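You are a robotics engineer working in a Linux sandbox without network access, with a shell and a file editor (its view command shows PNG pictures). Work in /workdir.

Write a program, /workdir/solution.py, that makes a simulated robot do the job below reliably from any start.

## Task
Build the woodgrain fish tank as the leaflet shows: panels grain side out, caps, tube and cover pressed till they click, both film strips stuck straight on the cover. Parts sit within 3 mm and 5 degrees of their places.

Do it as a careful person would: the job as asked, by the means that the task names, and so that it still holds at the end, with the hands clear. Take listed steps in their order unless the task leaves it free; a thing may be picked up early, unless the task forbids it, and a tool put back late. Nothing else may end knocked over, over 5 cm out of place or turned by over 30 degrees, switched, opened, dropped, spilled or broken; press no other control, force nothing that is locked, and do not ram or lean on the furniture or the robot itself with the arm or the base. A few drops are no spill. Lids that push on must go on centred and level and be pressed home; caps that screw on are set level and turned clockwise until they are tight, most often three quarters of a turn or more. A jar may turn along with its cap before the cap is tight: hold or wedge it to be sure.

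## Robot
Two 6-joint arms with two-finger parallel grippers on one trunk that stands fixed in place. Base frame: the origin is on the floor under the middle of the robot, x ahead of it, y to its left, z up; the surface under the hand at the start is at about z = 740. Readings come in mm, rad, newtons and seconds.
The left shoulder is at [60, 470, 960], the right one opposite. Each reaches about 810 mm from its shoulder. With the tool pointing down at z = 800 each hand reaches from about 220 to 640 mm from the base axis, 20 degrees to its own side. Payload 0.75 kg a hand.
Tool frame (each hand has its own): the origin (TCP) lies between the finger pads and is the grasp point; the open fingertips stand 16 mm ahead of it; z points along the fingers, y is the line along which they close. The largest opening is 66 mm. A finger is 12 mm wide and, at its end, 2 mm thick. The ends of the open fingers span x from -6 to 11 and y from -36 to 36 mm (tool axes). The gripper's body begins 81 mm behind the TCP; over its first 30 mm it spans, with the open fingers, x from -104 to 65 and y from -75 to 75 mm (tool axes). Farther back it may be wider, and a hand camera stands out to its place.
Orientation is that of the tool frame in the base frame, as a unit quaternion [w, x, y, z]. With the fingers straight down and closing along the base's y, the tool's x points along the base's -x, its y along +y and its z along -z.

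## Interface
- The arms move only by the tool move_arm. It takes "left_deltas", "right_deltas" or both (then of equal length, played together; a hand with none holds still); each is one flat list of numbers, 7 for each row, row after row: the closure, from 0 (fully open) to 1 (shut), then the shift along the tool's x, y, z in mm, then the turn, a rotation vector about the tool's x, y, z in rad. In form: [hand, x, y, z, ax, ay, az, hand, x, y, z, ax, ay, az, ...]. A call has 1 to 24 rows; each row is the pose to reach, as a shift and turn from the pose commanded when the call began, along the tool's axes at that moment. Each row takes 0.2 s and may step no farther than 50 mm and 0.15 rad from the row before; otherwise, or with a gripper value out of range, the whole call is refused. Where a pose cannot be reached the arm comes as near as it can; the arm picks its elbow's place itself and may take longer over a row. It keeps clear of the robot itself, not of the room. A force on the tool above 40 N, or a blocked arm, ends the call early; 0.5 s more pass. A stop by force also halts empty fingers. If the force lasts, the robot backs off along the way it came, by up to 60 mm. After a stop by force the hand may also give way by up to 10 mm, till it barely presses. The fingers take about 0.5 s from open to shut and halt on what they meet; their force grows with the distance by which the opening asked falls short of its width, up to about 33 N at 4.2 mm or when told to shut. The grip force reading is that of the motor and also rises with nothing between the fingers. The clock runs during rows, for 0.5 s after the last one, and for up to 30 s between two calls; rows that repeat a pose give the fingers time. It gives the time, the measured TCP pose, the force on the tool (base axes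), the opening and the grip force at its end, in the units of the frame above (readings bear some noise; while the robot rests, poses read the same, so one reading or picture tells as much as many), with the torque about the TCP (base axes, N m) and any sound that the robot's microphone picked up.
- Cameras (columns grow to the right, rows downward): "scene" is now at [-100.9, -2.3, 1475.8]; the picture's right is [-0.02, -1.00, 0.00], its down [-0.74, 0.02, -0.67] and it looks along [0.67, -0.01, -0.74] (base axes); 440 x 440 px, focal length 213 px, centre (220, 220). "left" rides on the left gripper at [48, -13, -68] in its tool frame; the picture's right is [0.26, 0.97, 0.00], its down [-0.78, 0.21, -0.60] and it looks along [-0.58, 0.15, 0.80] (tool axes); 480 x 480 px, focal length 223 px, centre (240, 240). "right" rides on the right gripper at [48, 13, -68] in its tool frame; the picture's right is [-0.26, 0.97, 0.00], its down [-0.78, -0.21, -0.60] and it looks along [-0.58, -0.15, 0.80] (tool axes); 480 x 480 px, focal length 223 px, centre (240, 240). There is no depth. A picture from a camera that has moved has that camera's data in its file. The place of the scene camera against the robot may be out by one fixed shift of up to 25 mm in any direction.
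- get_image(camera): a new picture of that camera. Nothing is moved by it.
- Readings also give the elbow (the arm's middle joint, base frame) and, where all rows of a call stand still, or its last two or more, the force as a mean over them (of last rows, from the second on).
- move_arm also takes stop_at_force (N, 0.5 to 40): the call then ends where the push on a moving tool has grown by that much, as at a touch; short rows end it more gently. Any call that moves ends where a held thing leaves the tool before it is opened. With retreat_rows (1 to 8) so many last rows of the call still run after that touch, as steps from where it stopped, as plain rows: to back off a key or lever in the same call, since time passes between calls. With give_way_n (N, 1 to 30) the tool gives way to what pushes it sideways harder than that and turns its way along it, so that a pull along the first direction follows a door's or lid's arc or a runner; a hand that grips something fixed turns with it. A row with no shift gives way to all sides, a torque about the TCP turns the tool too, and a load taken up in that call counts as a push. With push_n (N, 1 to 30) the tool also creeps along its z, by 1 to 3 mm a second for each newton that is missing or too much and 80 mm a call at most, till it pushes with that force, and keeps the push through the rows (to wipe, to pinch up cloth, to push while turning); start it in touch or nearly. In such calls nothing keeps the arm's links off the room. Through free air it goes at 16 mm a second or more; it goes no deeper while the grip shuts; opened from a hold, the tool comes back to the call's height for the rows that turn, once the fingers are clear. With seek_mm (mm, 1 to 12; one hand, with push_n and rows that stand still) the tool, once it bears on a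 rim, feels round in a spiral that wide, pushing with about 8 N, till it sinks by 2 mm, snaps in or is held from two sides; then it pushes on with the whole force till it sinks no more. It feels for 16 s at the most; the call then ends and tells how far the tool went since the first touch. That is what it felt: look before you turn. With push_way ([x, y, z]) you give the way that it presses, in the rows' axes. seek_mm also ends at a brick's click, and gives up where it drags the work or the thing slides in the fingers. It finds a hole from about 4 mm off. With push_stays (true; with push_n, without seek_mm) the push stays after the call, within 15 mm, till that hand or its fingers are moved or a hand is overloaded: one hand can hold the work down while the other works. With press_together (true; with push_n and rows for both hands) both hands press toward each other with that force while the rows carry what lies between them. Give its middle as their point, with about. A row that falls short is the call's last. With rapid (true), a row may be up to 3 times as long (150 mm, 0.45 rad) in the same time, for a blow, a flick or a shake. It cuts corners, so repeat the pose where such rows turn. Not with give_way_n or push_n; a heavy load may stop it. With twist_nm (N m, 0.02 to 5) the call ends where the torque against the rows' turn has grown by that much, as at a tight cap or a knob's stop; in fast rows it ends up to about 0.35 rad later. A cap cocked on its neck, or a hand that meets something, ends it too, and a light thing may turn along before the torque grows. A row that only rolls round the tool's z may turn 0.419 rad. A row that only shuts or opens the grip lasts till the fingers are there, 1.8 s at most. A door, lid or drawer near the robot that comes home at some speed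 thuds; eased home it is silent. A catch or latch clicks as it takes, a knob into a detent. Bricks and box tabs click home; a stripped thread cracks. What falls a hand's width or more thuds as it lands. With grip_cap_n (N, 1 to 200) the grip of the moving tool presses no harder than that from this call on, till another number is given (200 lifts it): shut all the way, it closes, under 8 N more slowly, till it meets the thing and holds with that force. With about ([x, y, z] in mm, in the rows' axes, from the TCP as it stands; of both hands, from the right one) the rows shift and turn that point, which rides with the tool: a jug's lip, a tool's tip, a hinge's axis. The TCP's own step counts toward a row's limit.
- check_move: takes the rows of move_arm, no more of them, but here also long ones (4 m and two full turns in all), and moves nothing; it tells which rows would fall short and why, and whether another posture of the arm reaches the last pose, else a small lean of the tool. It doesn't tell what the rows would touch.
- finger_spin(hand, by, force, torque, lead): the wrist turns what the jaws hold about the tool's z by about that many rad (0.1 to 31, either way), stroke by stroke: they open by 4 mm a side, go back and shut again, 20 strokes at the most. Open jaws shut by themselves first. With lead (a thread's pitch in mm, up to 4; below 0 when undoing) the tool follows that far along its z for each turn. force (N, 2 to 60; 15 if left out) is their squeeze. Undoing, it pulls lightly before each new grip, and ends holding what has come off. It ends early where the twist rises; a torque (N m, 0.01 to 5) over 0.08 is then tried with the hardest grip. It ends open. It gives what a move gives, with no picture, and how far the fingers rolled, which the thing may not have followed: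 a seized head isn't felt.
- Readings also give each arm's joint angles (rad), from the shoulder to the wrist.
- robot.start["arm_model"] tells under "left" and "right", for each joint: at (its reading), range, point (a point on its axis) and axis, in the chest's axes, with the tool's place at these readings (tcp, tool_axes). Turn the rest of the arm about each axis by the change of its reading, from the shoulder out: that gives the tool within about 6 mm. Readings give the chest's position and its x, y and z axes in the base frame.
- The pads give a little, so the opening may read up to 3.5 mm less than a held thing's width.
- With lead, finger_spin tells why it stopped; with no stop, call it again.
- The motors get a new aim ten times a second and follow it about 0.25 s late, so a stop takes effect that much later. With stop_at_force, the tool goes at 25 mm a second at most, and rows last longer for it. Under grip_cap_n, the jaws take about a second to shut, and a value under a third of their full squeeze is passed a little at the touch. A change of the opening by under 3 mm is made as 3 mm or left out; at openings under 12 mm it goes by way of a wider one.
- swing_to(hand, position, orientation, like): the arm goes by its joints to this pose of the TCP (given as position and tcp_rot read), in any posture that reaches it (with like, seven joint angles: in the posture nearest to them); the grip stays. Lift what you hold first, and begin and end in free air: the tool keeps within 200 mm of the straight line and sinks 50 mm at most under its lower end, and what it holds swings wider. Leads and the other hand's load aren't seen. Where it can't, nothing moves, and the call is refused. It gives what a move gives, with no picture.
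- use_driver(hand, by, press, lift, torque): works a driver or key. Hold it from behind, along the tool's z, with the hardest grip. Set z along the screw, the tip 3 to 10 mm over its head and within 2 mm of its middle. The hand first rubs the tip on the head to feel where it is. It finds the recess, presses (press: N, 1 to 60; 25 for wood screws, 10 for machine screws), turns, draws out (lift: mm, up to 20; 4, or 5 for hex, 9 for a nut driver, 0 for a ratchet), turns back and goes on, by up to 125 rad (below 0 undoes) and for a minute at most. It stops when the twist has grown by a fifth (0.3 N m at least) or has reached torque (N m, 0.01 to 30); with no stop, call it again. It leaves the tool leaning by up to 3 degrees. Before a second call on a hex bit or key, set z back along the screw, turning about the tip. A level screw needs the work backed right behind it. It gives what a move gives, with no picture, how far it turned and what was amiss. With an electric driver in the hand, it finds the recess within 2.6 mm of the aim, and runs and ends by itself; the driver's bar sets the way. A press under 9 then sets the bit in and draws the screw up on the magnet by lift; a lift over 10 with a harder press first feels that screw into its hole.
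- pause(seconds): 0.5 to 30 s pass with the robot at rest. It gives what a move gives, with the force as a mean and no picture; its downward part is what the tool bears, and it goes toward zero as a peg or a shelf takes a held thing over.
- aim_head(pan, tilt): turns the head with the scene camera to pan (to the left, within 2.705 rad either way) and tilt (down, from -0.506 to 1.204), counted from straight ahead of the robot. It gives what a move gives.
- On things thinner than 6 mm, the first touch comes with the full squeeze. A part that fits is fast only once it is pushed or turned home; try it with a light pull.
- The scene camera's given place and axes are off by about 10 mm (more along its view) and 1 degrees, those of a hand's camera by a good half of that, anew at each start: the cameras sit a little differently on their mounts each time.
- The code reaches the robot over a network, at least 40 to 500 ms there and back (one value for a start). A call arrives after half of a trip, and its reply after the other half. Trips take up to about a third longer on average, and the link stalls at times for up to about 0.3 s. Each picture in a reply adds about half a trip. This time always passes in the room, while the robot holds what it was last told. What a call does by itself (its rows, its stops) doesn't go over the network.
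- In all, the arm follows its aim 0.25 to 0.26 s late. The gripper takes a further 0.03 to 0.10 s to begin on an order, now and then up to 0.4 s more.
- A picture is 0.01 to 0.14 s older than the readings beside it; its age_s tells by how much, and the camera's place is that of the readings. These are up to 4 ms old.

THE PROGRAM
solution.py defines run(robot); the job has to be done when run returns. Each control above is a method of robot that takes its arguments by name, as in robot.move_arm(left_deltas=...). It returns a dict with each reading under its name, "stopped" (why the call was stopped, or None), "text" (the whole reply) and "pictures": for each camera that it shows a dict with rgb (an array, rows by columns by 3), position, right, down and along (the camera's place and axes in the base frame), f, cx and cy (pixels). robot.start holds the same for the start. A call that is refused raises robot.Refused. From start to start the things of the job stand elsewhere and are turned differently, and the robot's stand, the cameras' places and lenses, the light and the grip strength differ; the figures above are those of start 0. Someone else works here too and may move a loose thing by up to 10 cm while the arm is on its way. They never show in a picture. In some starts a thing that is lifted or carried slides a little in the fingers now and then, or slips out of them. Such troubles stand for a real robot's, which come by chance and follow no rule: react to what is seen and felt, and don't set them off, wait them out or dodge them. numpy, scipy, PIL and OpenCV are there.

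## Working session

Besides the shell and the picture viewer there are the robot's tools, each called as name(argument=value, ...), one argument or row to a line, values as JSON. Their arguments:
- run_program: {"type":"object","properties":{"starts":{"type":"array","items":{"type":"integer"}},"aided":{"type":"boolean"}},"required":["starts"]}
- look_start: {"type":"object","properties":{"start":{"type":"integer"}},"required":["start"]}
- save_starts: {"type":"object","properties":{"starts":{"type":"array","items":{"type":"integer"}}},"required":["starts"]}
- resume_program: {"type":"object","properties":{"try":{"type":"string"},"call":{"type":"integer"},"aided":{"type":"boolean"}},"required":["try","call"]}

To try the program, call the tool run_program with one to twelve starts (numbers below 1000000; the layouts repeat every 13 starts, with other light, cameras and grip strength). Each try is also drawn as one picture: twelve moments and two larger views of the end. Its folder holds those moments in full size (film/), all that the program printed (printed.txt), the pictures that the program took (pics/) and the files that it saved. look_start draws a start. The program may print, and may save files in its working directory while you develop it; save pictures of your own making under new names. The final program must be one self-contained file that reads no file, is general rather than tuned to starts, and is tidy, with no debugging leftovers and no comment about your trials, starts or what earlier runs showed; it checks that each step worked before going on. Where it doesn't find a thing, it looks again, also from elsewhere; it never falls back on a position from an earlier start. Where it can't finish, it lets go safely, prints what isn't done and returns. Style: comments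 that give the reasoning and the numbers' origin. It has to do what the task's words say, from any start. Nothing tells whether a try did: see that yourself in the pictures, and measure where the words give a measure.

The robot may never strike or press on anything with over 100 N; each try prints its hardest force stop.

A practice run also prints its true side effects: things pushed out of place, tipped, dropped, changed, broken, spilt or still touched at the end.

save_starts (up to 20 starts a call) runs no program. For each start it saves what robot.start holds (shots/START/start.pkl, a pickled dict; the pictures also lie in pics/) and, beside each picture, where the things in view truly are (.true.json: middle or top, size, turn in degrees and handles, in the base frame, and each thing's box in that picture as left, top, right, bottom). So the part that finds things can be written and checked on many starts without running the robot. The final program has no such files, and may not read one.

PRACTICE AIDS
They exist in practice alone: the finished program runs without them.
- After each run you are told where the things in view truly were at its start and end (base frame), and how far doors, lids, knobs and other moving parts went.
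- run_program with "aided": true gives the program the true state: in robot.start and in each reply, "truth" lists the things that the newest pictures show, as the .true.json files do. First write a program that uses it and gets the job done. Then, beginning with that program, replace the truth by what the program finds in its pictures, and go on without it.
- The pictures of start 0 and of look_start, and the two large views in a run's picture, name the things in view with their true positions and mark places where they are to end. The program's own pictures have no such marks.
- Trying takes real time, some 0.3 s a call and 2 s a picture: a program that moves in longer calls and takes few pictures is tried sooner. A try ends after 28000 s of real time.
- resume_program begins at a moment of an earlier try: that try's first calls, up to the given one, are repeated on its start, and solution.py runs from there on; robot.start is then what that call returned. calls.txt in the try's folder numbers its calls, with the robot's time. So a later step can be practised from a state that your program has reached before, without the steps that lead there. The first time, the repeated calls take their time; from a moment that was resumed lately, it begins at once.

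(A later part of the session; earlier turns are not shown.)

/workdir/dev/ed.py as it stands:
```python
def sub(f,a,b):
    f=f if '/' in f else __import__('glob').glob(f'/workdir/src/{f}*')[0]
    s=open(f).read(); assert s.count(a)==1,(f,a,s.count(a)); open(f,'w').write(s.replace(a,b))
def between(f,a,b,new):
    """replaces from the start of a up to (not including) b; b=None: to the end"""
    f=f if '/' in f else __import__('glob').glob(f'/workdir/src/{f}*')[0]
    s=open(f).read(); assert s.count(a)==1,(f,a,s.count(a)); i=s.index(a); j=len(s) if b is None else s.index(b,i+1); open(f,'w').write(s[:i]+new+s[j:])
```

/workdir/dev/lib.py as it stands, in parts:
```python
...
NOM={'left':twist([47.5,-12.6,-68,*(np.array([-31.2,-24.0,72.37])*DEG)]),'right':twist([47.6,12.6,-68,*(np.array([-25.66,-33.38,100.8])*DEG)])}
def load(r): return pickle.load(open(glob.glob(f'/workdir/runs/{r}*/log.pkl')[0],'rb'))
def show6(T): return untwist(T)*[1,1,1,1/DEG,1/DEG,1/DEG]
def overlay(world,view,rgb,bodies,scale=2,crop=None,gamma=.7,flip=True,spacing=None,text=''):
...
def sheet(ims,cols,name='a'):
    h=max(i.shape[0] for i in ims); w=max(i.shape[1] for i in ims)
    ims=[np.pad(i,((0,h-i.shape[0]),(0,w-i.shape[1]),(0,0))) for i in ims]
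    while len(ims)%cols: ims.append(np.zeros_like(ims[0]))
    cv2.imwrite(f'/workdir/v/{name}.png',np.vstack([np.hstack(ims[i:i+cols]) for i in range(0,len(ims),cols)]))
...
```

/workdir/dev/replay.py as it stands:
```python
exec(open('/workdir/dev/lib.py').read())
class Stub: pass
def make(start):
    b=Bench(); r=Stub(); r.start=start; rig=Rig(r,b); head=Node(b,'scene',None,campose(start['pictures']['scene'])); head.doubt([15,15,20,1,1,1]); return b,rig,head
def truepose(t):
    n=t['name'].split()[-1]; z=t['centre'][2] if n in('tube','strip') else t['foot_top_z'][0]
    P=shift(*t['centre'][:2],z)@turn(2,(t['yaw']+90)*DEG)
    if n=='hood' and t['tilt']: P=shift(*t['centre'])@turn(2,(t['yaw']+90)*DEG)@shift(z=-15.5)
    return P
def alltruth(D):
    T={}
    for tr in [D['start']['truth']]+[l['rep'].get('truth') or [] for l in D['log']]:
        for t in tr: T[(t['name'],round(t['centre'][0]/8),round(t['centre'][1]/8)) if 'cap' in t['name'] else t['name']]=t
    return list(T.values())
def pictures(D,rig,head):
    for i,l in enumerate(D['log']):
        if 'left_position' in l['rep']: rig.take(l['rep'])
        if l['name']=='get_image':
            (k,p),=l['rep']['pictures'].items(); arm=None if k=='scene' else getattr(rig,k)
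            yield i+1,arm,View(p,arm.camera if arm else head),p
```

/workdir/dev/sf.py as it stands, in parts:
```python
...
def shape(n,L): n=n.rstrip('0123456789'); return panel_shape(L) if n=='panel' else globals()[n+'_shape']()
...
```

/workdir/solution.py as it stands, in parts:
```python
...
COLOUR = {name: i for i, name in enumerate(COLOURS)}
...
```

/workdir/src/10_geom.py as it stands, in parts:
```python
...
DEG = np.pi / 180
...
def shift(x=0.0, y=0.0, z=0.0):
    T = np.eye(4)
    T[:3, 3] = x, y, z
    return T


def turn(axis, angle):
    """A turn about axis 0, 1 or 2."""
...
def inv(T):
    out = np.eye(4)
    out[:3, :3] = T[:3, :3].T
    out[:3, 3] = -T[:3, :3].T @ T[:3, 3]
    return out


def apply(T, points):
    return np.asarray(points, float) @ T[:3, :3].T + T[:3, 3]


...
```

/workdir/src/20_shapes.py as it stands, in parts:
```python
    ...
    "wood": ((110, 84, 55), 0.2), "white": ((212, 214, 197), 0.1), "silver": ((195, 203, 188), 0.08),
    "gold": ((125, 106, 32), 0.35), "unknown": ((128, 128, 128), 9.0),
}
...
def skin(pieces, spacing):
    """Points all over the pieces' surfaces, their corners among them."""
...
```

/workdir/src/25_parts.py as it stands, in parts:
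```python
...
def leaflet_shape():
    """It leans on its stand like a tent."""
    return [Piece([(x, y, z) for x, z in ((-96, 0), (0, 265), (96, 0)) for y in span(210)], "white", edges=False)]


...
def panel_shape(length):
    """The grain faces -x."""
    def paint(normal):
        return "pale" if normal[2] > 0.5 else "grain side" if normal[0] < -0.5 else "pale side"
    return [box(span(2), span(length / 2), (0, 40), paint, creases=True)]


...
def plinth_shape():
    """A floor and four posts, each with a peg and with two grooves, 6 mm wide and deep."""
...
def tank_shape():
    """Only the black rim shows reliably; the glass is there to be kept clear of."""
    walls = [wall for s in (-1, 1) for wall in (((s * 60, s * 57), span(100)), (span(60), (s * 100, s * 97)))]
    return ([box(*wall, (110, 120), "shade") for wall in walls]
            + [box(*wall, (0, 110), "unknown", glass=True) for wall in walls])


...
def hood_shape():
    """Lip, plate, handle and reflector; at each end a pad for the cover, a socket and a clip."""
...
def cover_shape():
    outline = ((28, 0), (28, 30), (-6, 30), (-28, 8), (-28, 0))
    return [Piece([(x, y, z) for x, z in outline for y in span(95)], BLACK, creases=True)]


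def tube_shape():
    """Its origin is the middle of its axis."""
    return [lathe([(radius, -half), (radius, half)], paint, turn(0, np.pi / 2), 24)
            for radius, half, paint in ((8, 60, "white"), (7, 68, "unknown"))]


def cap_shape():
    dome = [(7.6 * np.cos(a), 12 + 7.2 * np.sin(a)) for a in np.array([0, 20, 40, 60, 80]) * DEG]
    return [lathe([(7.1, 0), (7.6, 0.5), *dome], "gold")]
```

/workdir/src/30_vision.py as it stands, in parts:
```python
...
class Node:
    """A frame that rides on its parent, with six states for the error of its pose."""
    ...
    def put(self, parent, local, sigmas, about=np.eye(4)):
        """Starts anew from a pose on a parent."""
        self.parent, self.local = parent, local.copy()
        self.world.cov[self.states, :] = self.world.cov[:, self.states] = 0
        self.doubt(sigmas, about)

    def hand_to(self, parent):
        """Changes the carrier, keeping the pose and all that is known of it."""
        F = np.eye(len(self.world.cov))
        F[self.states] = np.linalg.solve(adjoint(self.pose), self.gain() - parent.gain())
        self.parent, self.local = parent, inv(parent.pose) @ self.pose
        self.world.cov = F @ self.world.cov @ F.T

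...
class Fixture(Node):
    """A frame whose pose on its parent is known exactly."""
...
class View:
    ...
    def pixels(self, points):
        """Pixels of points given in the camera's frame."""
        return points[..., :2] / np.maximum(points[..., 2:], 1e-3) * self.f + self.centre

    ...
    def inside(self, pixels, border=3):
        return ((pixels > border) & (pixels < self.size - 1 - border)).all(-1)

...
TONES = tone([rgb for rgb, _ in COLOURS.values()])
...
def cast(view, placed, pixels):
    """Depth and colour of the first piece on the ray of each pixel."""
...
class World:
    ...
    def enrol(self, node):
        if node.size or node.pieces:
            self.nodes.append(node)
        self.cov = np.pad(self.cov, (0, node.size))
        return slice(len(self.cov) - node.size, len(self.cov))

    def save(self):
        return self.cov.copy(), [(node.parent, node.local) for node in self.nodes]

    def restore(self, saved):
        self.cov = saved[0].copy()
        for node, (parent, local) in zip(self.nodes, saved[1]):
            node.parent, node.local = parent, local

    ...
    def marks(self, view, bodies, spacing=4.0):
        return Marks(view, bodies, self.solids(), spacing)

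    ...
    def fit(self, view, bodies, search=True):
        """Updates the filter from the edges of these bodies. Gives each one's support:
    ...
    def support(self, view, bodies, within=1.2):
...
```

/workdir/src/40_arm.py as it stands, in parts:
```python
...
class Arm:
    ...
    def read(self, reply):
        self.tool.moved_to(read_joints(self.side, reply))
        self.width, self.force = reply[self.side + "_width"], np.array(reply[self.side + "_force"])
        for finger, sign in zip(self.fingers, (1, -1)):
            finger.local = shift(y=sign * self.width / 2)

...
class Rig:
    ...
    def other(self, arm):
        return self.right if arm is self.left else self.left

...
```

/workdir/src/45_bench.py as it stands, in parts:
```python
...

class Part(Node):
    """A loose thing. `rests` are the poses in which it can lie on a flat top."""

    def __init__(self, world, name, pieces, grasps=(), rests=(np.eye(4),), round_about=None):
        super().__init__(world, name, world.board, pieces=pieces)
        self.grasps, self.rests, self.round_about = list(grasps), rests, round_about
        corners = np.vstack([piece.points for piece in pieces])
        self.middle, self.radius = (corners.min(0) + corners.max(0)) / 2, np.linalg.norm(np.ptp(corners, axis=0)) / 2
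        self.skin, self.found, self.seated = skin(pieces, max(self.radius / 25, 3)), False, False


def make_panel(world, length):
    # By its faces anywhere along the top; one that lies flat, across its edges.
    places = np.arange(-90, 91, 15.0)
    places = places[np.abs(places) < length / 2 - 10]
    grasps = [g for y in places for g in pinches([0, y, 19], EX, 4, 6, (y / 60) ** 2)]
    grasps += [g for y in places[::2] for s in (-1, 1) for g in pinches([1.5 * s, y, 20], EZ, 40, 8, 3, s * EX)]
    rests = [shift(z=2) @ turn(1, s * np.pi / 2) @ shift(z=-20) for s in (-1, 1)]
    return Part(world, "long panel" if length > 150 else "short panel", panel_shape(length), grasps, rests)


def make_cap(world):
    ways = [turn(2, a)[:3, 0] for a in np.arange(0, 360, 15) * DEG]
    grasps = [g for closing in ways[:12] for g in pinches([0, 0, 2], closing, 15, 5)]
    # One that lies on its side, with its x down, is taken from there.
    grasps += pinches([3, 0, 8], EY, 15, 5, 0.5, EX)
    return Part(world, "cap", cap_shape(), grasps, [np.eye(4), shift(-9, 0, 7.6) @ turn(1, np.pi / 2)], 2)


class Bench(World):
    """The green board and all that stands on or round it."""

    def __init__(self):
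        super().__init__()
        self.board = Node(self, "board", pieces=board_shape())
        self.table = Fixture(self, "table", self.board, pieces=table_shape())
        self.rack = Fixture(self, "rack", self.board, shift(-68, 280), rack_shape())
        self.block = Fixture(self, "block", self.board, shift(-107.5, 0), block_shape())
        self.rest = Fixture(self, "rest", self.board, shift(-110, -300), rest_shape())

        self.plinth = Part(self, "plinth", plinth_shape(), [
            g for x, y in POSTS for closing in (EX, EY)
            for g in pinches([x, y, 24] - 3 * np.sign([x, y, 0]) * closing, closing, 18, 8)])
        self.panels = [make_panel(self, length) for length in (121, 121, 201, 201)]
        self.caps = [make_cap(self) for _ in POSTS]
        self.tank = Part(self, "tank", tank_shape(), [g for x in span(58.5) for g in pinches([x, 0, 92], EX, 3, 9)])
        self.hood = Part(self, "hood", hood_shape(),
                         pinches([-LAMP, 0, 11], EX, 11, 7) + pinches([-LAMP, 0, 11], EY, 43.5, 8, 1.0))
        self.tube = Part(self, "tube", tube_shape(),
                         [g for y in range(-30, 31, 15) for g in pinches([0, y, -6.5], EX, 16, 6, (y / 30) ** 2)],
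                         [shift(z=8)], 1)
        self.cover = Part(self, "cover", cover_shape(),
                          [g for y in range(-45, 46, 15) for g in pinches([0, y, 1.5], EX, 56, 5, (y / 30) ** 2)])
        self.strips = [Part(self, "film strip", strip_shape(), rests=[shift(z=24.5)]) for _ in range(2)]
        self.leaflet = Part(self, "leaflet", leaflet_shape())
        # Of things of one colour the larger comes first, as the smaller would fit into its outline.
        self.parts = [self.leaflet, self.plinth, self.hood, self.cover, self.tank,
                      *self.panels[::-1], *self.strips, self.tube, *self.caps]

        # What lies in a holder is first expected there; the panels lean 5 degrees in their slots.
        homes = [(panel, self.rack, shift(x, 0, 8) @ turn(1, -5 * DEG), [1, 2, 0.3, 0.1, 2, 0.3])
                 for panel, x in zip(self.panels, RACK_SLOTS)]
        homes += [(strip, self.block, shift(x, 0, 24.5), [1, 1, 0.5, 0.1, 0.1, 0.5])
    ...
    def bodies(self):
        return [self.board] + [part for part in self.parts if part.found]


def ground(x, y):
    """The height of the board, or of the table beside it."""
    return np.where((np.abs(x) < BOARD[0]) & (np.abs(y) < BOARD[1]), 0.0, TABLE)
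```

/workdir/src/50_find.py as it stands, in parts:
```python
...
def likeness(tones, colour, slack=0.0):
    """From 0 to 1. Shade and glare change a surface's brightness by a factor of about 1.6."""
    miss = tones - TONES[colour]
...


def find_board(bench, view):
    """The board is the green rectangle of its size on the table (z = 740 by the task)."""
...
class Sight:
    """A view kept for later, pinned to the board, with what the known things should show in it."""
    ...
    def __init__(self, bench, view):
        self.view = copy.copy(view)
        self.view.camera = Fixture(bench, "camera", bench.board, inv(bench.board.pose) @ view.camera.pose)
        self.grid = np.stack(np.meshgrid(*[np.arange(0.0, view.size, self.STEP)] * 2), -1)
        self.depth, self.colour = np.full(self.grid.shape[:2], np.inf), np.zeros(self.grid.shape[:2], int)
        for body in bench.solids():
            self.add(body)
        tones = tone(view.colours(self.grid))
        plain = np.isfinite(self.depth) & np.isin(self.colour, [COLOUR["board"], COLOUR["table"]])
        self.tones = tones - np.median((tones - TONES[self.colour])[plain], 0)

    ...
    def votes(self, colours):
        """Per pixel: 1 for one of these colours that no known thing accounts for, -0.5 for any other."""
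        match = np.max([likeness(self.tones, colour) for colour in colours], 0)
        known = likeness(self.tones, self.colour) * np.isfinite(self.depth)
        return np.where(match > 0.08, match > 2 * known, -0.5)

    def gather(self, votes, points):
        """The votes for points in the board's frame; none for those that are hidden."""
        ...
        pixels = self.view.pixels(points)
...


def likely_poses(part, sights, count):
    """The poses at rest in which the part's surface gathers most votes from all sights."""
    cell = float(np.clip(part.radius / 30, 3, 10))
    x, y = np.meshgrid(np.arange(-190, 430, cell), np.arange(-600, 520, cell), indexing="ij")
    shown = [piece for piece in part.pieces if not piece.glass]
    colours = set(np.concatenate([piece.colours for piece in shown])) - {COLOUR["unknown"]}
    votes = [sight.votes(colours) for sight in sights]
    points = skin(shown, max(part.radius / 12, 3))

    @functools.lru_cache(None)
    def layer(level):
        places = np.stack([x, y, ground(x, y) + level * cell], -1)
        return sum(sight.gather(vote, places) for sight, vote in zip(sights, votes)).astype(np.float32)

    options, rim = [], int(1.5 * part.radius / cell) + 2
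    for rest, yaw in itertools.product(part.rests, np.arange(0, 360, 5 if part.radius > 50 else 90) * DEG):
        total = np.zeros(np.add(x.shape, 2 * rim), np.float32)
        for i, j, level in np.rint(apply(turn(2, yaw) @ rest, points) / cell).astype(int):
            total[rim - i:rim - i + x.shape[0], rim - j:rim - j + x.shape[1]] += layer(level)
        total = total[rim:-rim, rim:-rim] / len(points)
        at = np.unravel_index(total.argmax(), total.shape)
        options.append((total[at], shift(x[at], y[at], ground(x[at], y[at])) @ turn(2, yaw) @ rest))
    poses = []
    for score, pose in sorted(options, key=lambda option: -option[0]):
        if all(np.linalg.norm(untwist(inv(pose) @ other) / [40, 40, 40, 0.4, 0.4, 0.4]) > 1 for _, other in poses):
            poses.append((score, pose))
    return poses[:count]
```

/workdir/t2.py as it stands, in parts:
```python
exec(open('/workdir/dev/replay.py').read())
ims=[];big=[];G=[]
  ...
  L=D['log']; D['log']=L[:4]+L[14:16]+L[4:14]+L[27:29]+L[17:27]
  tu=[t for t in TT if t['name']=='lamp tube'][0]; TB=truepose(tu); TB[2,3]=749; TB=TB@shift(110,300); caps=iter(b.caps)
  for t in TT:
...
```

View /workdir/v/a.png

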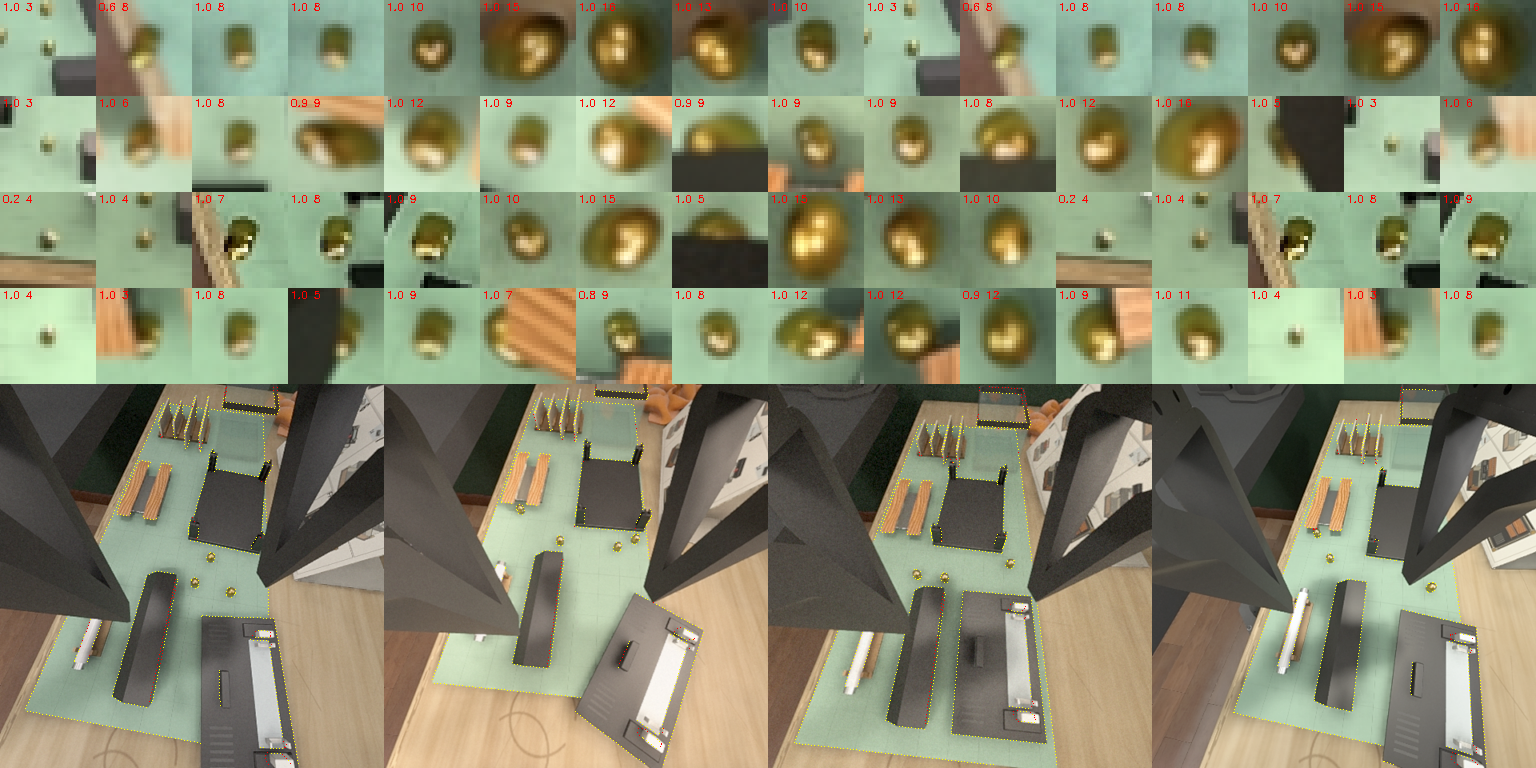

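```bash
cd /workdir && python3 - <<'EOF'
exec(open('dev/ed.py').read())
sub('20','"gold": ((125, 106, 32), 0.35)','"gold": ((112, 104, 40), 0.28)')
between('45','class Part(Node)','def make_panel','''def turned(rest, first, last, step=5):
    return [turn(2, yaw * DEG) @ rest for yaw in range(first, last, step)]


ANY_WAY, EITHER_END = turned(np.eye(4), 0, 360), turned(np.eye(4), -90, 90)


class Part(Node):
    """A loose thing. `rests` are the poses in which it can lie on a flat top."""

    def __init__(self, world, name, pieces, rests, grasps=(), round_about=None):
        super().__init__(world, name, world.board, pieces=pieces)
        self.grasps, self.rests, self.round_about = list(grasps), rests, round_about
        corners = np.vstack([piece.points for piece in pieces])
        self.middle, self.radius = (corners.min(0) + corners.max(0)) / 2, np.linalg.norm(np.ptp(corners, axis=0)) / 2
        self.skin, self.found, self.seated = skin(pieces, max(self.radius / 25, 3)), False, False


''')
sub('45','''    rests = [shift(z=2) @ turn(1, s * np.pi / 2) @ shift(z=-20) for s in (-1, 1)]
''','''    rests = [rest for s in (-1, 1) for rest in turned(shift(z=2) @ turn(1, s * np.pi / 2) @ shift(z=-20), -90, 90)]
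''')
sub('45','panel_shape(length), grasps, rests)','panel_shape(length), rests, grasps)')
sub('45','''    return Part(world, "cap", cap_shape(), grasps, [np.eye(4), shift(-9, 0, 7.6) @ turn(1, np.pi / 2)], 2)''',
'''    rests = [np.eye(4), *turned(shift(-9, 0, 7.6) @ turn(1, np.pi / 2), 0, 360, 45)]
    return Part(world, "cap", cap_shape(), rests, grasps, 2)''')
sub('45','plinth_shape(), [','plinth_shape(), EITHER_END, [')
sub('45','tank_shape(), [g','tank_shape(), EITHER_END,\n                         [g')
sub('45','hood_shape(),','hood_shape(), ANY_WAY,')
sub('45','tube_shape(),','tube_shape(), turned(shift(z=8), -90, 90),')
sub('45',''',
                         [shift(z=8)], 1)''',', 1)')
sub('45','cover_shape(),','cover_shape(), ANY_WAY,')
sub('45','rests=[shift(z=24.5)]','turned(shift(z=24.5), -90, 90)')
sub('45','leaflet_shape())','leaflet_shape(), turned(np.eye(4), -40, 41))')
between('50','def likely_poses',None,'''def likely_poses(part, sights):
    """The poses at rest in which the part's surface gathers most votes from all sights:
    for each of the best few places, a list of the ways in which it may lie there."""
    cell = float(np.clip(part.radius / 30, 3, 10))
    x, y = np.meshgrid(np.arange(-190, 430, cell), np.arange(-600, 520, cell), indexing="ij")
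    shown = [piece for piece in part.pieces if not piece.glass]
    colours = set(np.concatenate([piece.colours for piece in shown])) - {COLOUR["unknown"]}
    votes = [sight.votes(colours) for sight in sights]
    points = skin(shown, max(part.radius / 12, 3))
    floor = part.world.floor(x, y) if part.radius < 50 else ground(x, y)

    @functools.lru_cache(None)
    def layer(level):
        places = np.stack([x, y, floor + level * cell], -1)
        return sum(sight.gather(vote, places) for sight, vote in zip(sights, votes)).astype(np.float32)

    rim = int(1.5 * part.radius / cell) + 2
    totals = np.zeros((len(part.rests), *np.add(x.shape, 2 * rim)), np.float32)
    for rest, total in zip(part.rests, totals):
        for i, j, level in np.rint(apply(rest, points) / cell).astype(int):
            total[rim - i:rim - i + x.shape[0], rim - j:rim - j + x.shape[1]] += layer(level)
    totals = totals[:, rim:-rim, rim:-rim] / len(points)
    best = totals.max(0)
    for _ in range(4):
        near = np.hypot(x - x.flat[best.argmax()], y - y.flat[best.argmax()]) < 10 + part.radius / 2
        places, scores = np.stack([x[near], y[near], floor[near]], 1), totals[:, near]
        poses = []
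        for k in np.argsort(-scores.max(1)):
            pose = shift(*places[scores[k].argmax()]) @ part.rests[k]
            if scores[k].max() > scores.max() - 0.6 and all(np.trace(pose[:3, :3].T @ other[:3, :3]) < 2.6 for other in poses):
                poses.append(pose)
        yield poses[:9]
        best[near] = -np.inf


def tally(supports):
    """The share of found edge points among several supports, and their number."""
    shares, counts = np.array([(0, 0), *supports], float).T
    return shares @ counts / max(counts.sum(), 1), counts.sum()


def try_poses(part, poses, sights):
    """Fits the part's edges from each pose and keeps the best, if the sights bear it out."""
    bench, results = part.world, []
    saved, part.found = bench.save(), True
    # A large thing may lie aslant over the board's edge: 9 mm in 100.
    sigmas = [5, 5, 3, 2.5, 2.5, 4] if part.radius > 50 else [3, 3, 0.4, 0.5, 0.5, 20]
    for pose in poses:
        bench.restore(saved)
        part.put(bench.board, pose, sigmas, inv(pose) @ shift(*apply(pose, part.middle)))
        views = sorted((sight.view for sight in sights), key=lambda view: -len(bench.marks(view, [part]).owner))
        for view in views[:3]:
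            bench.fit(view, [part])
        results.append((*tally(bench.support(view, [part], 1.0)[part] for view in views[:6]), bench.save()))
    share, count, fitted = max(results, key=lambda result: result[0])
    part.found = share > 0.7 and count > 12
    bench.restore(fitted if part.found else saved)
    return part.found


def find(part, sights):
    for poses in likely_poses(part, sights):
        if not any(len(piece.ends) for piece in part.pieces):
            # The leaflet only has to be kept clear of; its colour places it well enough for that.
            part.put(part.world.board, poses[0], np.zeros(6))
            part.found = True
        if part.found or try_poses(part, poses, sights):
            for sight in sights:
                sight.add(part)
            return


''')
EOF
cat > t.py <<'EOF'
exec(open('/workdir/dev/replay.py').read())
_t=tally; R=[]
def tally(s): r=_t(s); R.append(r[0]); return r
for run in sorted(glob.glob('runs/010_*'))[int(sys.argv[1])::2]:
    D=pickle.load(open(run+'/log.pkl','rb')); b,rig,head=make(D['start']); TT=alltruth(D); S=[]; sights=[]
    tu=[t for t in TT if t['name']=='lamp tube'][0]; TB=truepose(tu); TB[2,3]=749; TB=TB@shift(110,300)
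    L=D['log']; D['log']=L[:4]+L[14:16]+L[4:14]+L[27:29]+L[17:27]; t0=time.time()
    for i,arm,v,p in pictures(D,rig,head):
        if not arm: find_board(b,v)
        else: b.fit(v,arm.fingers)
        s=b.fit(v,[b.board,*b.strips,*b.panels,b.tube]); sights.append(Sight(b,v))
    o=[run[14:]]
    for p in b.parts:
        if p.found: continue
        R.clear(); find(p,sights)
        E=[show6(inv(truepose(t))@TB@p.local)[[0,1,5]] for t in TT if t['name'].split()[-1]==p.name] or [np.zeros(3)]
        if p.name!='leaflet': o.append(f"{p.name[:2]}{'' if p.found else '!!'}{'L' if p.local[2,2]<.5 else ''} {'/'.join(f'{s*100:.0f}' for s in sorted(R)[::-1][:2])} {min(E,key=lambda e:np.hypot(*e[:2])).round().astype(int)[:2 if p.name=='cap' else 3].tolist()}".replace(', ',','))
    print(*o,f'{time.time()-t0:.0f}s')
EOF
time (python3 t.py 0 & python3 t.py 1; wait)
```

```text
Traceback (most recent call last):
  File "/workdir/t.py", line 15, in <module>
    R.clear(); find(p,sights)
               ~~~~^^^^^^^^^^
  File "<string>", line 133, in find
  File "<string>", line 81, in likely_poses
AttributeError: 'Bench' object has no attribute 'floor'
Traceback (most recent call last):
  File "/workdir/t.py", line 15, in <module>
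    R.clear(); find(p,sights)
               ~~~~^^^^^^^^^^
  File "<string>", line 133, in find
  File "<string>", line 81, in likely_poses
AttributeError: 'Bench' object has no attribute 'floor'

real	0m10.547s
user	0m18.955s
sys	0m0.811s
```

```bash
cd /workdir && python3 - <<'EOF'
exec(open('dev/ed.py').read())
sub('45','''if part.found]

''','''if part.found]

    def floor(self, x, y):
        """The height of the broad top, if any, on which a small thing would come to lie."""
        height = ground(x, y)
        for body, which in ((self.rack, 0), (self.block, 0), (self.plinth, 0), (self.hood, 1)):
            if body.found:
                slab, frame = body.pieces[which], inv(self.board.pose) @ body.pose
                low, high = slab.points.min(0), slab.points.max(0)
                places = apply(inv(frame), np.stack([x, y, height], -1))
                over = ((places > low) & (places < high))[..., :2].all(-1)
                height = np.where(over, height + high[2] - places[..., 2], height)
        return height

''')
EOF
time (python3 t.py 0 & python3 t.py 1; wait)
```

```text
0 pl!! 66/65 [-64,-30,0] ho 89/56 [0,0,0] co!! 34/34 [-32,-343,-178] ta 83 [0,0,0] ca 82/58 [0,0] ca 92/58 [0,0] ca 81/58 [0,0] ca!! 71/58 [-155,-48] 17s
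11 pl 75 [0,0,0] ho 80/46 [0,0,0] co 93/30 [0,0,0] ta 90 [0,0,0] ca 87/52 [0,0] ca 80/56 [0,0] ca 84/51 [0,0] ca!! 61/41 [31,149] 14s
15 pl 81 [0,0,0] ho 82/52 [0,0,0] co!! 64/61 [28,300,0] ta 91 [0,0,0] ca 79/51 [0,1] ca 80/41 [0,0] ca 73/50 [0,-1] ca!! 5/4 [30,152] 19s
4 pl!! 63/63 [-89,5,0] ho 80/47 [0,0,0] co!! 23/12 [28,300,0] ta 81 [0,-1,0] ca 94/49 [0,0] ca 88/69 [1,0] ca!! 69/68 [-57,130] ca!! 69/68 [-57,130] 18s
6 pl!! 51/47 [-51,-15,-5] ho 79/43 [0,0,0] co 90/42 [0,0,0] ta 83 [1,0,0] ca 99/52 [0,0] ca 87/60 [0,0] ca 88/63 [0,0] ca!! 5/5 [-95,-121] 15s
8 pl!! 64/63 [71,-17,-178] ho 80/44 [1,0,0] co 84/36 [0,0,0] ta 88 [0,0,0] ca 96/61 [0,-1] ca 97/63 [0,1] ca 78/52 [0,0] ca 70/44 [0,0] 12s
1 pl 71/66 [-2,2,0] ho 78/49 [2,0,0] co 83/30 [1,1,1] ta 90 [-3,1,0] ca 94/69 [-1,0] ca 82/69 [0,1] ca 78/69 [-1,0] ca!! 69/51 [115,117] 17s
12 pl!! 66/61 [-55,0,0] ho 73/32 [-1,0,0] co 87/42 [1,0,0] ta 77 [1,1,0] ca!! 5/0 [-94,148] ca!! 5/0 [-94,148] ca!! 5/0 [-94,148] ca!! 5/0 [-94,148] 20s
3 pl!! 64/63 [-54,-17,-9] ho!! 54/35 [-204,325,4] co 85/43 [0,0,0] ta 89 [0,0,0] ca 77/60 [1,-1] ca 87/54 [0,0] ca 94/62 [0,0] ca 97/51 [0,0] 12s
5 pl 79 [0,0,0] ho 81/50 [0,0,0] co 74/42 [0,0,0] ta 78 [-1,0,0] caL 77/69 [7,1] ca!! 54/52 [202,39] ca!! 54/54 [202,39] ca!! 54/54 [202,39] 20s
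7 pl 71/69 [0,-1,0] ho 83/45 [0,0,0] co!! 69/69 [28,300,0] ta 80 [0,0,0] ca 97/50 [0,0] ca 81/59 [0,0] ca!! 58/58 [-152,-46] ca!! 59/58 [-152,-46] 20s
9 pl 83 [1,-1,-180] ho 84/55 [0,1,0] co!! 67/67 [28,300,0] ta 91 [-3,1,0] ca 72/51 [0,1] ca 90/54 [0,0] ca 77/39 [-1,-1] ca!! 65/43 [-171,-35] 14s
real	1m45.487s
user	3m21.103s
sys	0m1.510s
```

```bash
cd /workdir && python3 - <<'EOF'
exec(open('dev/ed.py').read())
sub('50','''        self.view.camera = Fixture(bench, "camera", bench.board, inv(bench.board.pose) @ view.camera.pose)
''','''        self.view.camera = next(bench.viewpoints)
        self.view.camera.put(view.camera, np.eye(4), np.zeros(6))
        self.view.camera.hand_to(bench.board)
''')
sub('45','''        self.table = Fixture''','''        self.viewpoints = itertools.cycle([Node(self, "viewpoint") for _ in range(SIGHTS)])
        self.table = Fixture''')
sub('45','''class Bench(World):''','''SIGHTS = 14  # the filter keeps track of where so many past pictures were taken from


class Bench(World):''')
sub('30','''        if node.size or node.pieces:
            self.nodes.append(node)
''','''        self.nodes.append(node)
''')
between('50','        for view in views[:3]:','def find(','''        for view in views[:4]:
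            bench.fit(view, [part])
        results.append((*tally(bench.support(view, [part])[part] for view in views[:4]), bench.save(), views[4:]))
    share, count, fitted, unused = max(results, key=lambda result: result[0])
    part.found = share > 0.7 and count > 12
    bench.restore(fitted if part.found else saved)
    for view in unused if part.found else ():
        bench.fit(view, [part])
    return part.found


''')
EOF
time (python3 t.py 0 & python3 t.py 1; wait)
```

```text
0 pl 79/70 [0,0,0] ho 91/59 [0,1,0] co 98/54 [0,0,0] ta 89 [1,1,0] ca 80/56 [0,0] ca 90/64 [0,0] ca 75/52 [0,0] ca!! 67/62 [-155,-48] 25s
11 pl 74 [0,0,0] ho 80/50 [0,0,0] co 91/40 [0,0,0] ta 94 [0,1,0] ca 100/73 [0,0] ca 87/64 [0,0] ca 79/51 [0,0] ca!! 46/45 [31,149] 20s
15 pl 82 [0,0,0] ho 87/58 [0,0,0] co!! 57/56 [28,300,0] ta 95 [0,0,0] ca 98/59 [0,0] ca 79/56 [0,0] ca 73/49 [0,0] ca!! 5/4 [30,152] 27s
4 pl!! 67/66 [-89,5,0] ho 82/48 [0,0,0] co!! 16/14 [28,300,0] ta 93 [0,-1,0] ca 92/55 [0,0] ca 80/49 [0,0] ca 100/53 [0,0] ca!! 61/49 [-57,130] 21s
6 pl!! 56/55 [-51,-15,-5] ho 85/46 [0,0,0] co 88/64 [0,0,0] ta 89 [0,0,0] ca 100/69 [0,0] ca 100/72 [1,0] ca 87/67 [0,0] ca!! 9/5 [-95,-121] 23s
8 pl 71 [-1,0,-180] ho 82/45 [1,0,1] co 78/39 [1,0,0] ta 91 [1,0,0] ca 100/77 [0,0] ca 100/77 [0,1] ca 78/50 [0,0] ca 78/58 [0,1] 18s
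1 pl 78 [-2,2,0] ho 83/51 [2,0,0] co 91/34 [1,1,0] ta 92 [-3,2,0] ca 78/54 [1,-2] ca 80/57 [1,1] ca 100/68 [-1,0] ca!! 68/48 [115,117] 18s
12 pl!! 64/64 [-55,0,0] ho 75/36 [-1,0,0] co 89/72 [1,0,0] ta 81 [0,1,0] ca!! 10/10 [-94,148] ca!! 10/10 [-94,148] ca!! 10/10 [-94,148] ca!! 10/10 [-94,148] 30s
3 pl!! 66/61 [-54,-17,-9] ho!! 67/37 [-204,325,4] co 86/57 [0,0,0] ta 90 [0,0,0] ca 85/79 [1,0] ca 83/74 [0,1] ca 98/73 [0,0] ca 97/57 [0,0] 17s
5 pl 78 [0,0,0] ho 84/55 [0,0,0] co 70/54 [0,0,0] ta 91 [0,1,0] caL 85/83 [-9,-1] ca!! 60/56 [202,39] ca!! 58/53 [202,39] ca!! 56/56 [202,39] 28s
7 pl 78 [0,0,0] ho 86/46 [0,0,0] co!! 63/62 [28,300,0] ta 95 [0,0,0] ca 100/55 [0,1] ca 76/57 [-1,0] ca!! 58/54 [-152,-46] ca!! 57/54 [-152,-46] 29s
9 pl 85 [1,-1,-180] ho 87/60 [0,1,0] co!! 63/63 [28,300,0] ta 94 [-3,1,0] ca 71/48 [0,1] ca 77/53 [-1,0] ca 89/52 [0,0] ca!! 62/57 [-171,-35] 19s
real	2m23.323s
user	4m37.317s
sys	0m1.355s
```

```bash
cd /workdir && cat > t2.py <<'EOF'
exec(open('/workdir/dev/replay.py').read())
ims=[]
for r,names in (('010_start6',['plinth']),('010_start7',['cover','cap']),('010_start3',['hood'])):
  D=load(r); b,rig,head=make(D['start']); TT=alltruth(D)
  L=D['log']; D['log']=L[:4]+L[14:16]+L[4:14]+L[27:29]+L[17:27]
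  tu=[t for t in TT if t['name']=='lamp tube'][0]; TB=truepose(tu); TB[2,3]=749; TB=TB@shift(110,300); caps=iter(b.caps)
  for t in TT:
    n=t['name'].split()[-1]
    if n in('plinth','tank','hood','cover','cap'): p=next(caps,None) if n=='cap' else getattr(b,n); p.put(b.board,inv(TB)@truepose(t),[1,1,.5+t['tilt'],.1+t['tilt'],.1+t['tilt'],1]); p.found=True
  O={n:[] for n in names}
  for i,arm,v,p in pictures(D,rig,head):
    if not arm: find_board(b,v)
    else: b.fit(v,arm.fingers)
    s=b.fit(v,b.bodies())
    for c in b.parts:
        if c.name in names and s[c][1]>2:
            X=apply(inv(v.camera.pose)@c.pose,c.middle); u=v.size-1-v.pixels(X); w=int(min(c.radius*2.3*v.f/X[2],380))
            O[c.name].append((s[c][1],i,overlay(b,v,p['rgb'],[c],380/w,(*u,w),spacing=3,text=f'{s[c][0]:.2f}')[:380,:380]))
  for n in names: ims+=[x[2] for x in sorted(O[n],key=lambda x:-x[0])[:4]]
sheet(ims,4)
EOF
python3 t2.py
```

```text
(no output)
```

View /workdir/v/a.png

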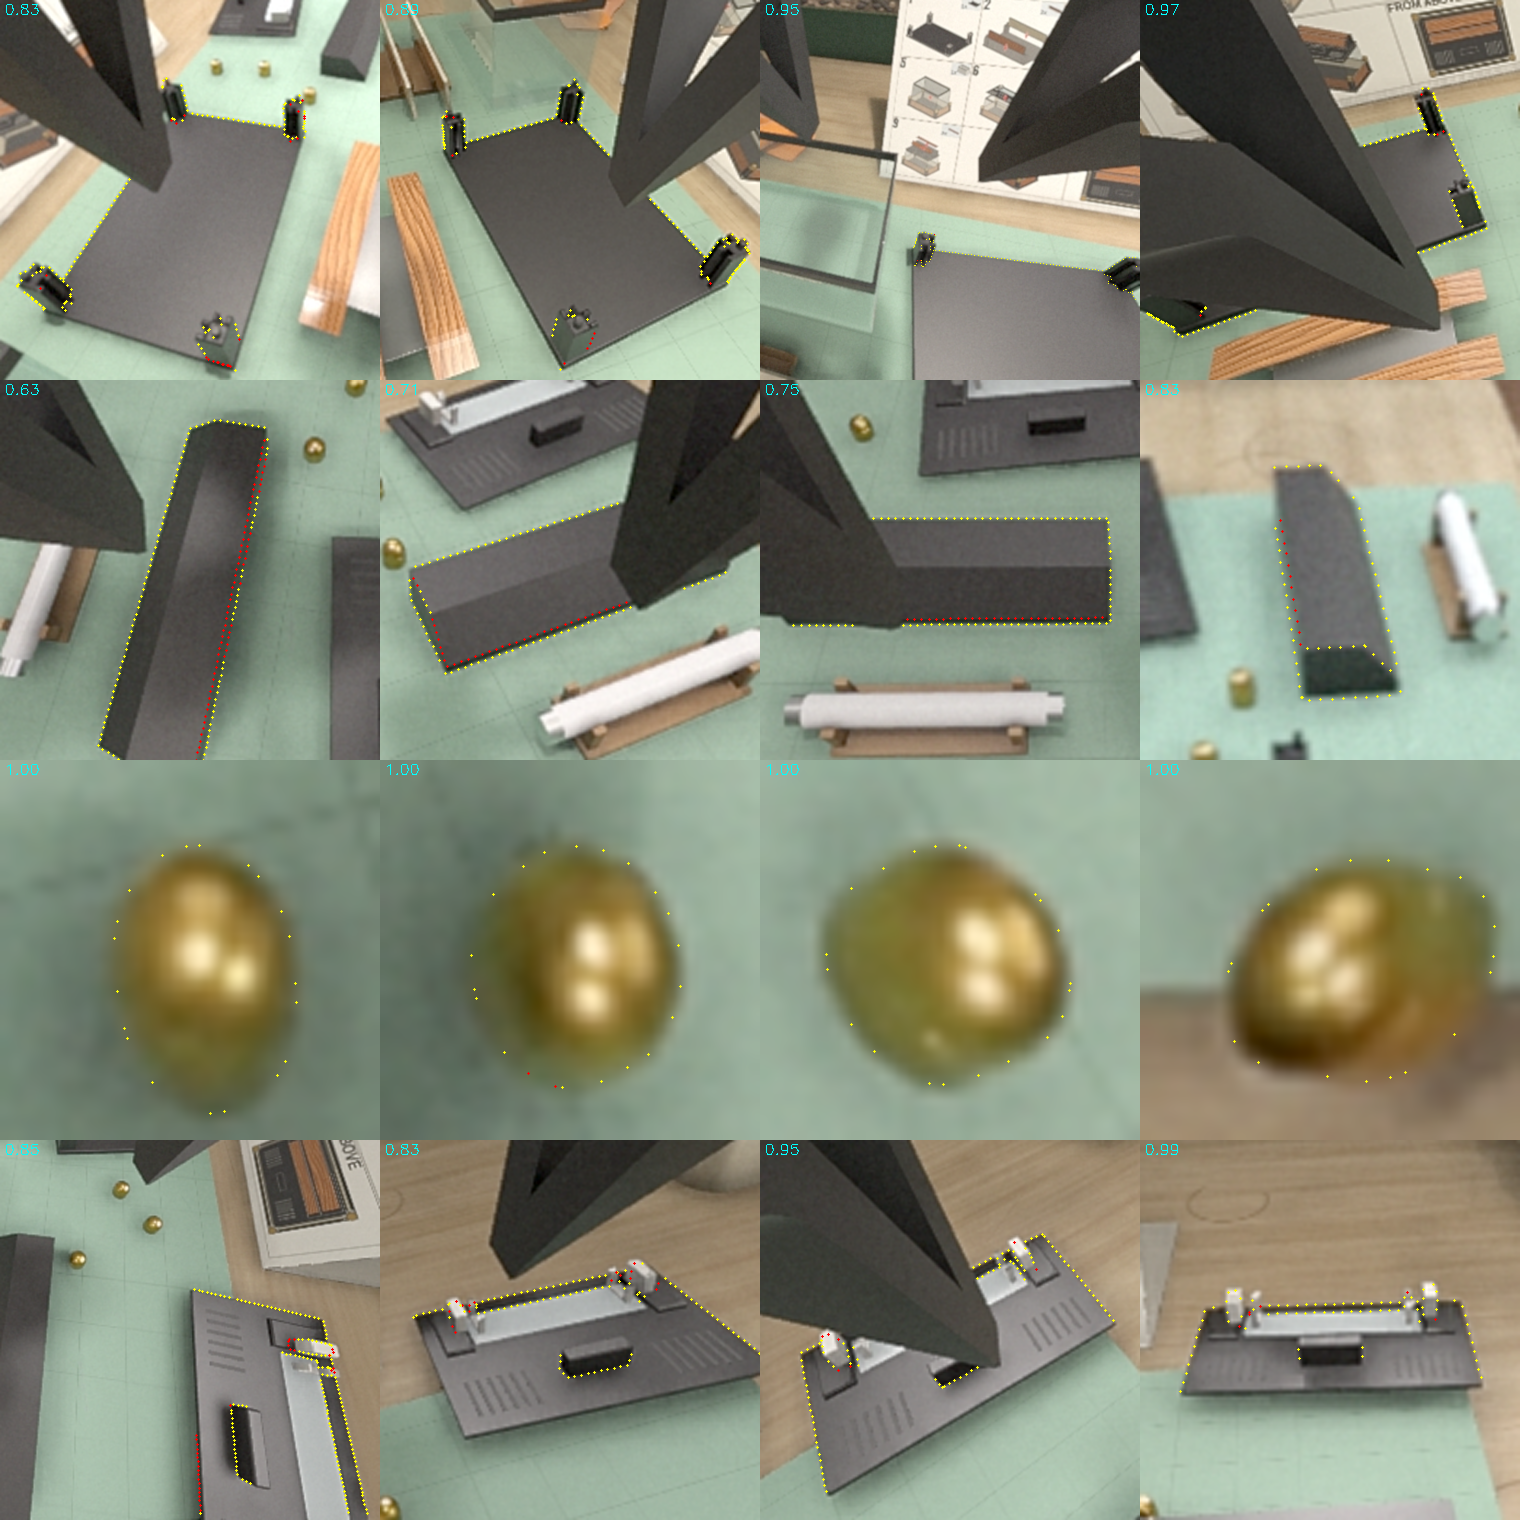

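```bash
cd /workdir && python3 - <<'EOF'
exec(open('dev/ed.py').read())
between('30','        # An edge counts where nothing','    def slopes','''        # An edge counts where nothing hides it and no second one, nearly as strong, runs right beside it.
        probes = pixels + np.array([-1.6, -0.15, 0, 0.15, 1.6])[:, None, None] * across
        placed = [(piece, T) for body, T in frames.items() for piece in body.pieces]
        depth, colour = (a.reshape(5, -1) for a in cast(view, placed, probes.reshape(-1, 2)))
        steps = np.diff(TONES[colour[[0, 1, 3, 4]]], axis=0)
        before, here, after = np.linalg.norm(steps, axis=2)
        keep = ((depth[2] > points[:, 2] - 0.7) & (here > 0.35) & (np.maximum(before, after) < 0.55 * here)
                & (colour != COLOUR["unknown"]).all(0))
        self.view, self.bodies = view, bodies
        self.points, self.pixels, self.along, self.across, self.owner, self.change = (
            a[keep] for a in (points, pixels, along, across, owner, steps.sum(0)))
        # An edge between two faces of one material may vanish with the light, so missing it tells nothing.
        self.sure = np.linalg.norm(self.change * [0.4, 1, 1], axis=1) > 0.32

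''')
between('30','''        counts = np.bincount(marks.owner, minlength''',None,'''        counts = np.bincount(marks.owner, marks.sure, len(bodies))
        shares = np.bincount(marks.owner, found & marks.sure, len(bodies)) / np.maximum(counts, 1)
        return {body: (shares[i], counts[i]) for i, body in enumerate(bodies)}


''')
EOF
cat > t2.py <<'EOF'
exec(open('/workdir/dev/replay.py').read())
ims=[]
for r in ('010_start7','010_start5'):
    D=load(r); b,rig,head=make(D['start']); TT=alltruth(D); sights=[]; P=[]
    L=D['log']; D['log']=L[:4]+L[14:16]+L[4:14]+L[27:29]+L[17:27]
    for i,arm,v,p in pictures(D,rig,head):
        if not arm: find_board(b,v)
        else: b.fit(v,arm.fingers)
        s=b.fit(v,[b.board,*b.strips,*b.panels,b.tube]); sights.append(Sight(b,v)); P.append(p)
    for p in b.parts[:5]: find(p,sights)
    for k in (1,7,10,12):
        v=sights[k].votes([COLOUR['gold']]); im=P[k]['rgb'][...,::-1].copy(); v=np.kron(v,np.ones((2,2))); im[v==1]=(0,0,255); im[v==0]=(255,0,0); ims.append(cv2.resize(im[::-1,::-1],(384,384),interpolation=cv2.INTER_AREA))
sheet(ims,4)
EOF
python3 t2.py
```

```text
(no output)
```

View /workdir/v/a.png

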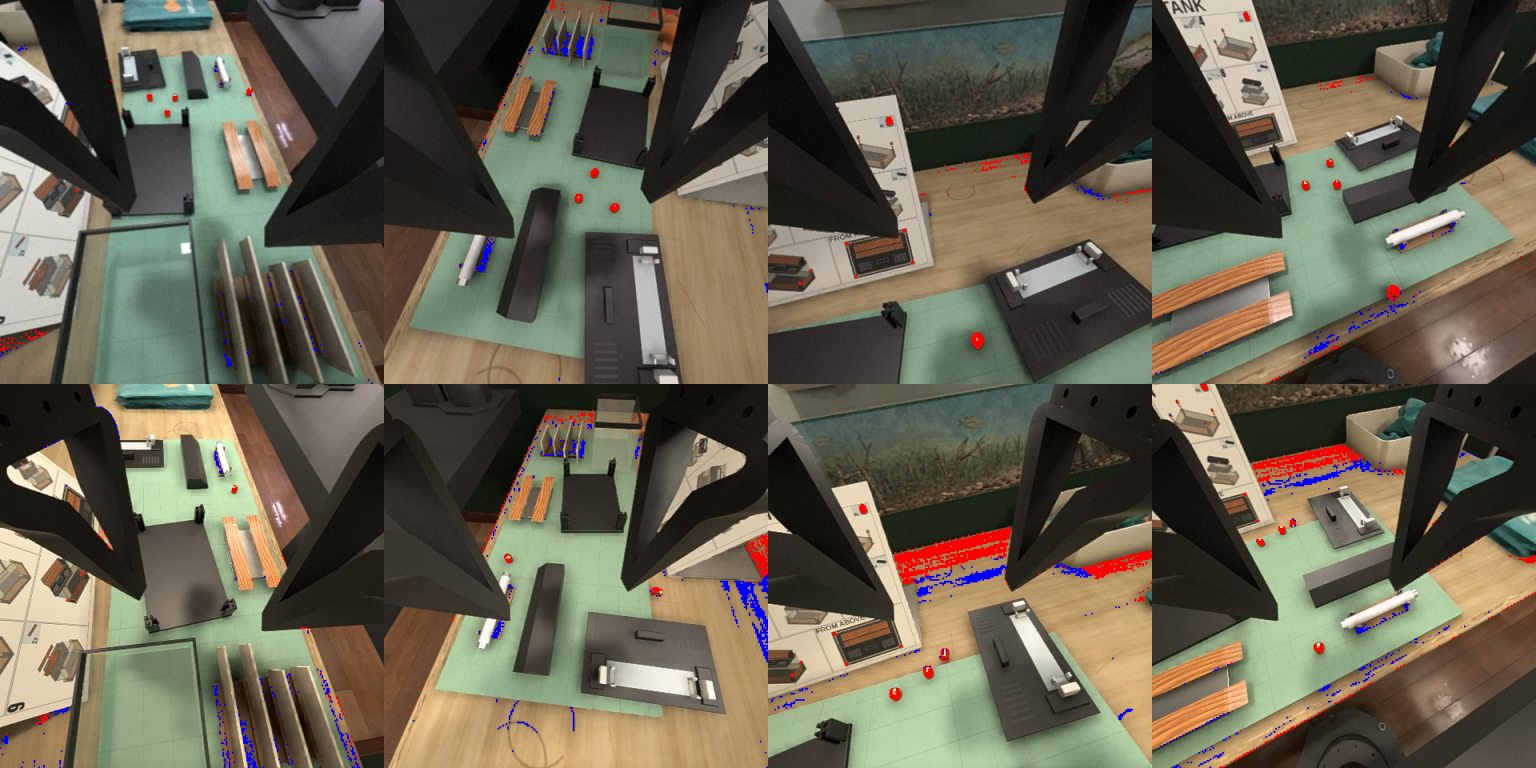

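```bash
cd /workdir && python3 - <<'EOF'
exec(open('dev/ed.py').read())
between('50','        known = likeness(self.tones','def likely_poses','''        known = np.maximum(likeness(self.tones, self.colour), likeness(self.tones, COLOUR["table"]))
        return np.where(match > 0.08, match > 2 * known, -0.5)

    def gather(self, votes, points, radius):
        """The votes for points (in the board's frame) on a thing of that radius. Hidden points
        get none, and a thing that would be under 24 pixels across gets fewer."""
        points = apply(inv(self.view.camera.local), points)
        pixels, depth = self.view.pixels(points), np.maximum(points[..., 2], 1)
        u, v = np.moveaxis(np.clip(np.rint(pixels / self.STEP), 0, len(votes) - 1).astype(int), -1, 0)
        weight = np.minimum(radius * self.view.f / depth / 12, 1) ** 3
        return votes[v, u] * weight * (self.view.inside(pixels) & (self.depth[v, u] > depth - 6))


''')
sub('50','sight.gather(vote, places)','sight.gather(vote, places, part.radius)')
sub('50','''    floor = part.world.floor(x, y) if part.radius < 50 else ground(x, y)
''','''    floor = ground(x, y)
    if part.small:
        # Its outline is blurred into what lies round it, so only its core counts.
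        floor, points = part.world.floor(x, y), part.middle + 0.65 * (points - part.middle)
''')
sub('50','[5, 5, 3, 2.5, 2.5, 4] if part.radius > 50 else [3, 3, 0.4, 0.5, 0.5, 20]','[3, 3, 0.7, 0.5, 0.5, 20] if part.small else [5, 5, 3, 2.5, 2.5, 4]')
sub('45','''        self.skin, self.found, self.seated = skin(pieces, max(self.radius / 25, 3)), False, False
''','''        self.small, self.skin = self.radius < 50, skin(pieces, max(self.radius / 25, 3))
        self.found = self.seated = False
''')
EOF
time (python3 t.py 0 & python3 t.py 1; wait)
```

```text
0 pl 80 [0,0,0] ho 92/64 [0,1,0] co 99/54 [0,0,0] ta 92 [1,1,0] ca 80/58 [0,0] ca 75/47 [0,0] ca 90/65 [1,0] ca!! 100/100 [-155,-48] 19s
11 pl 83 [0,1,0] ho 80/60 [0,0,0] co 93/50 [0,0,0] ta 95 [0,1,0] ca 100/67 [0,0] ca 88/70 [0,0] ca 79/51 [0,0] ca!! 100/100 [31,149] 20s
15 pl 79 [0,15,0] ho 88/64 [0,0,0] co 86/38 [-1,0,0] ta 94 [0,18,0] ca 71/56 [1,0] ca 75/51 [0,1] ca!! 58/56 [30,152] ca!! 58/56 [30,152] 24s
4 pl 81/68 [0,-1,0] ho 86/62 [0,0,0] co 85/43 [0,0,0] ta 92 [0,0,0] ca 92/59 [0,0] ca 80/42 [0,1] ca 79/52 [1,0] ca!! 100/100 [-57,130] 19s
6 pl 71 [1,0,0] ho 88/64 [0,0,0] co 100/60 [0,0,0] ta 92 [0,0,0] ca 100/63 [1,0] ca 100/81 [0,-1] ca 82/67 [0,1] ca 88/70 [0,0] 15s
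8 pl 83 [-1,0,-180] ho 85/59 [1,0,0] co 92/26 [1,0,0] ta 91 [1,0,0] ca 100/73 [0,1] ca 100/76 [0,0] ca 78/54 [0,0] ca 78/58 [0,1] 16s
1 pl 83 [-2,2,0] ho 80/63 [2,0,0] co 98/19 [1,1,1] ta 92 [-3,2,0] ca 78/52 [1,-2] ca 100/64 [-1,0] ca 80/57 [1,1] ca!! 100/100 [115,117] 18s
12 pl 79 [1,0,0] ho 75/58 [-1,1,0] co 100/63 [1,0,0] ta 82 [1,1,0] ca 76/75 [1,1] ca 75/46 [0,0] ca 77/59 [0,0] ca 81/65 [0,0] 17s
3 pl 83 [0,0,0] ho!! 62/60 [-204,325,4] co 98/78 [0,-1,0] ta 92 [0,0,0] ca 100/71 [1,1] ca 98/72 [-1,0] ca 97/58 [0,1] ca 86/74 [0,0] 19s
5 pl 71 [0,0,0] ho 86/66 [0,0,0] co 92/33 [0,0,0] ta 93 [0,1,0] ca 79/53 [-1,0] ca 82/50 [0,0] caL 95/83 [-10,-1] ca!! 67/62 [202,39] 19s
7 pl 85 [0,0,0] ho 90/62 [1,0,0] co 85/44 [0,0,0] ta 96 [0,0,0] ca 100/58 [0,1] ca 76/58 [0,0] ca!! 100/100 [-152,-46] ca!! 100/100 [-152,-46] 22s
9 pl 88 [1,-1,-180] ho 86/60 [0,1,0] co 87/41 [0,0,0] ta 95 [-3,1,0] ca 77/52 [-1,0] ca 89/58 [0,0] ca 71/53 [0,1] ca!! 100/63 [-171,-35] 18s
real	1m56.381s
user	3m48.909s
sys	0m1.423s
```

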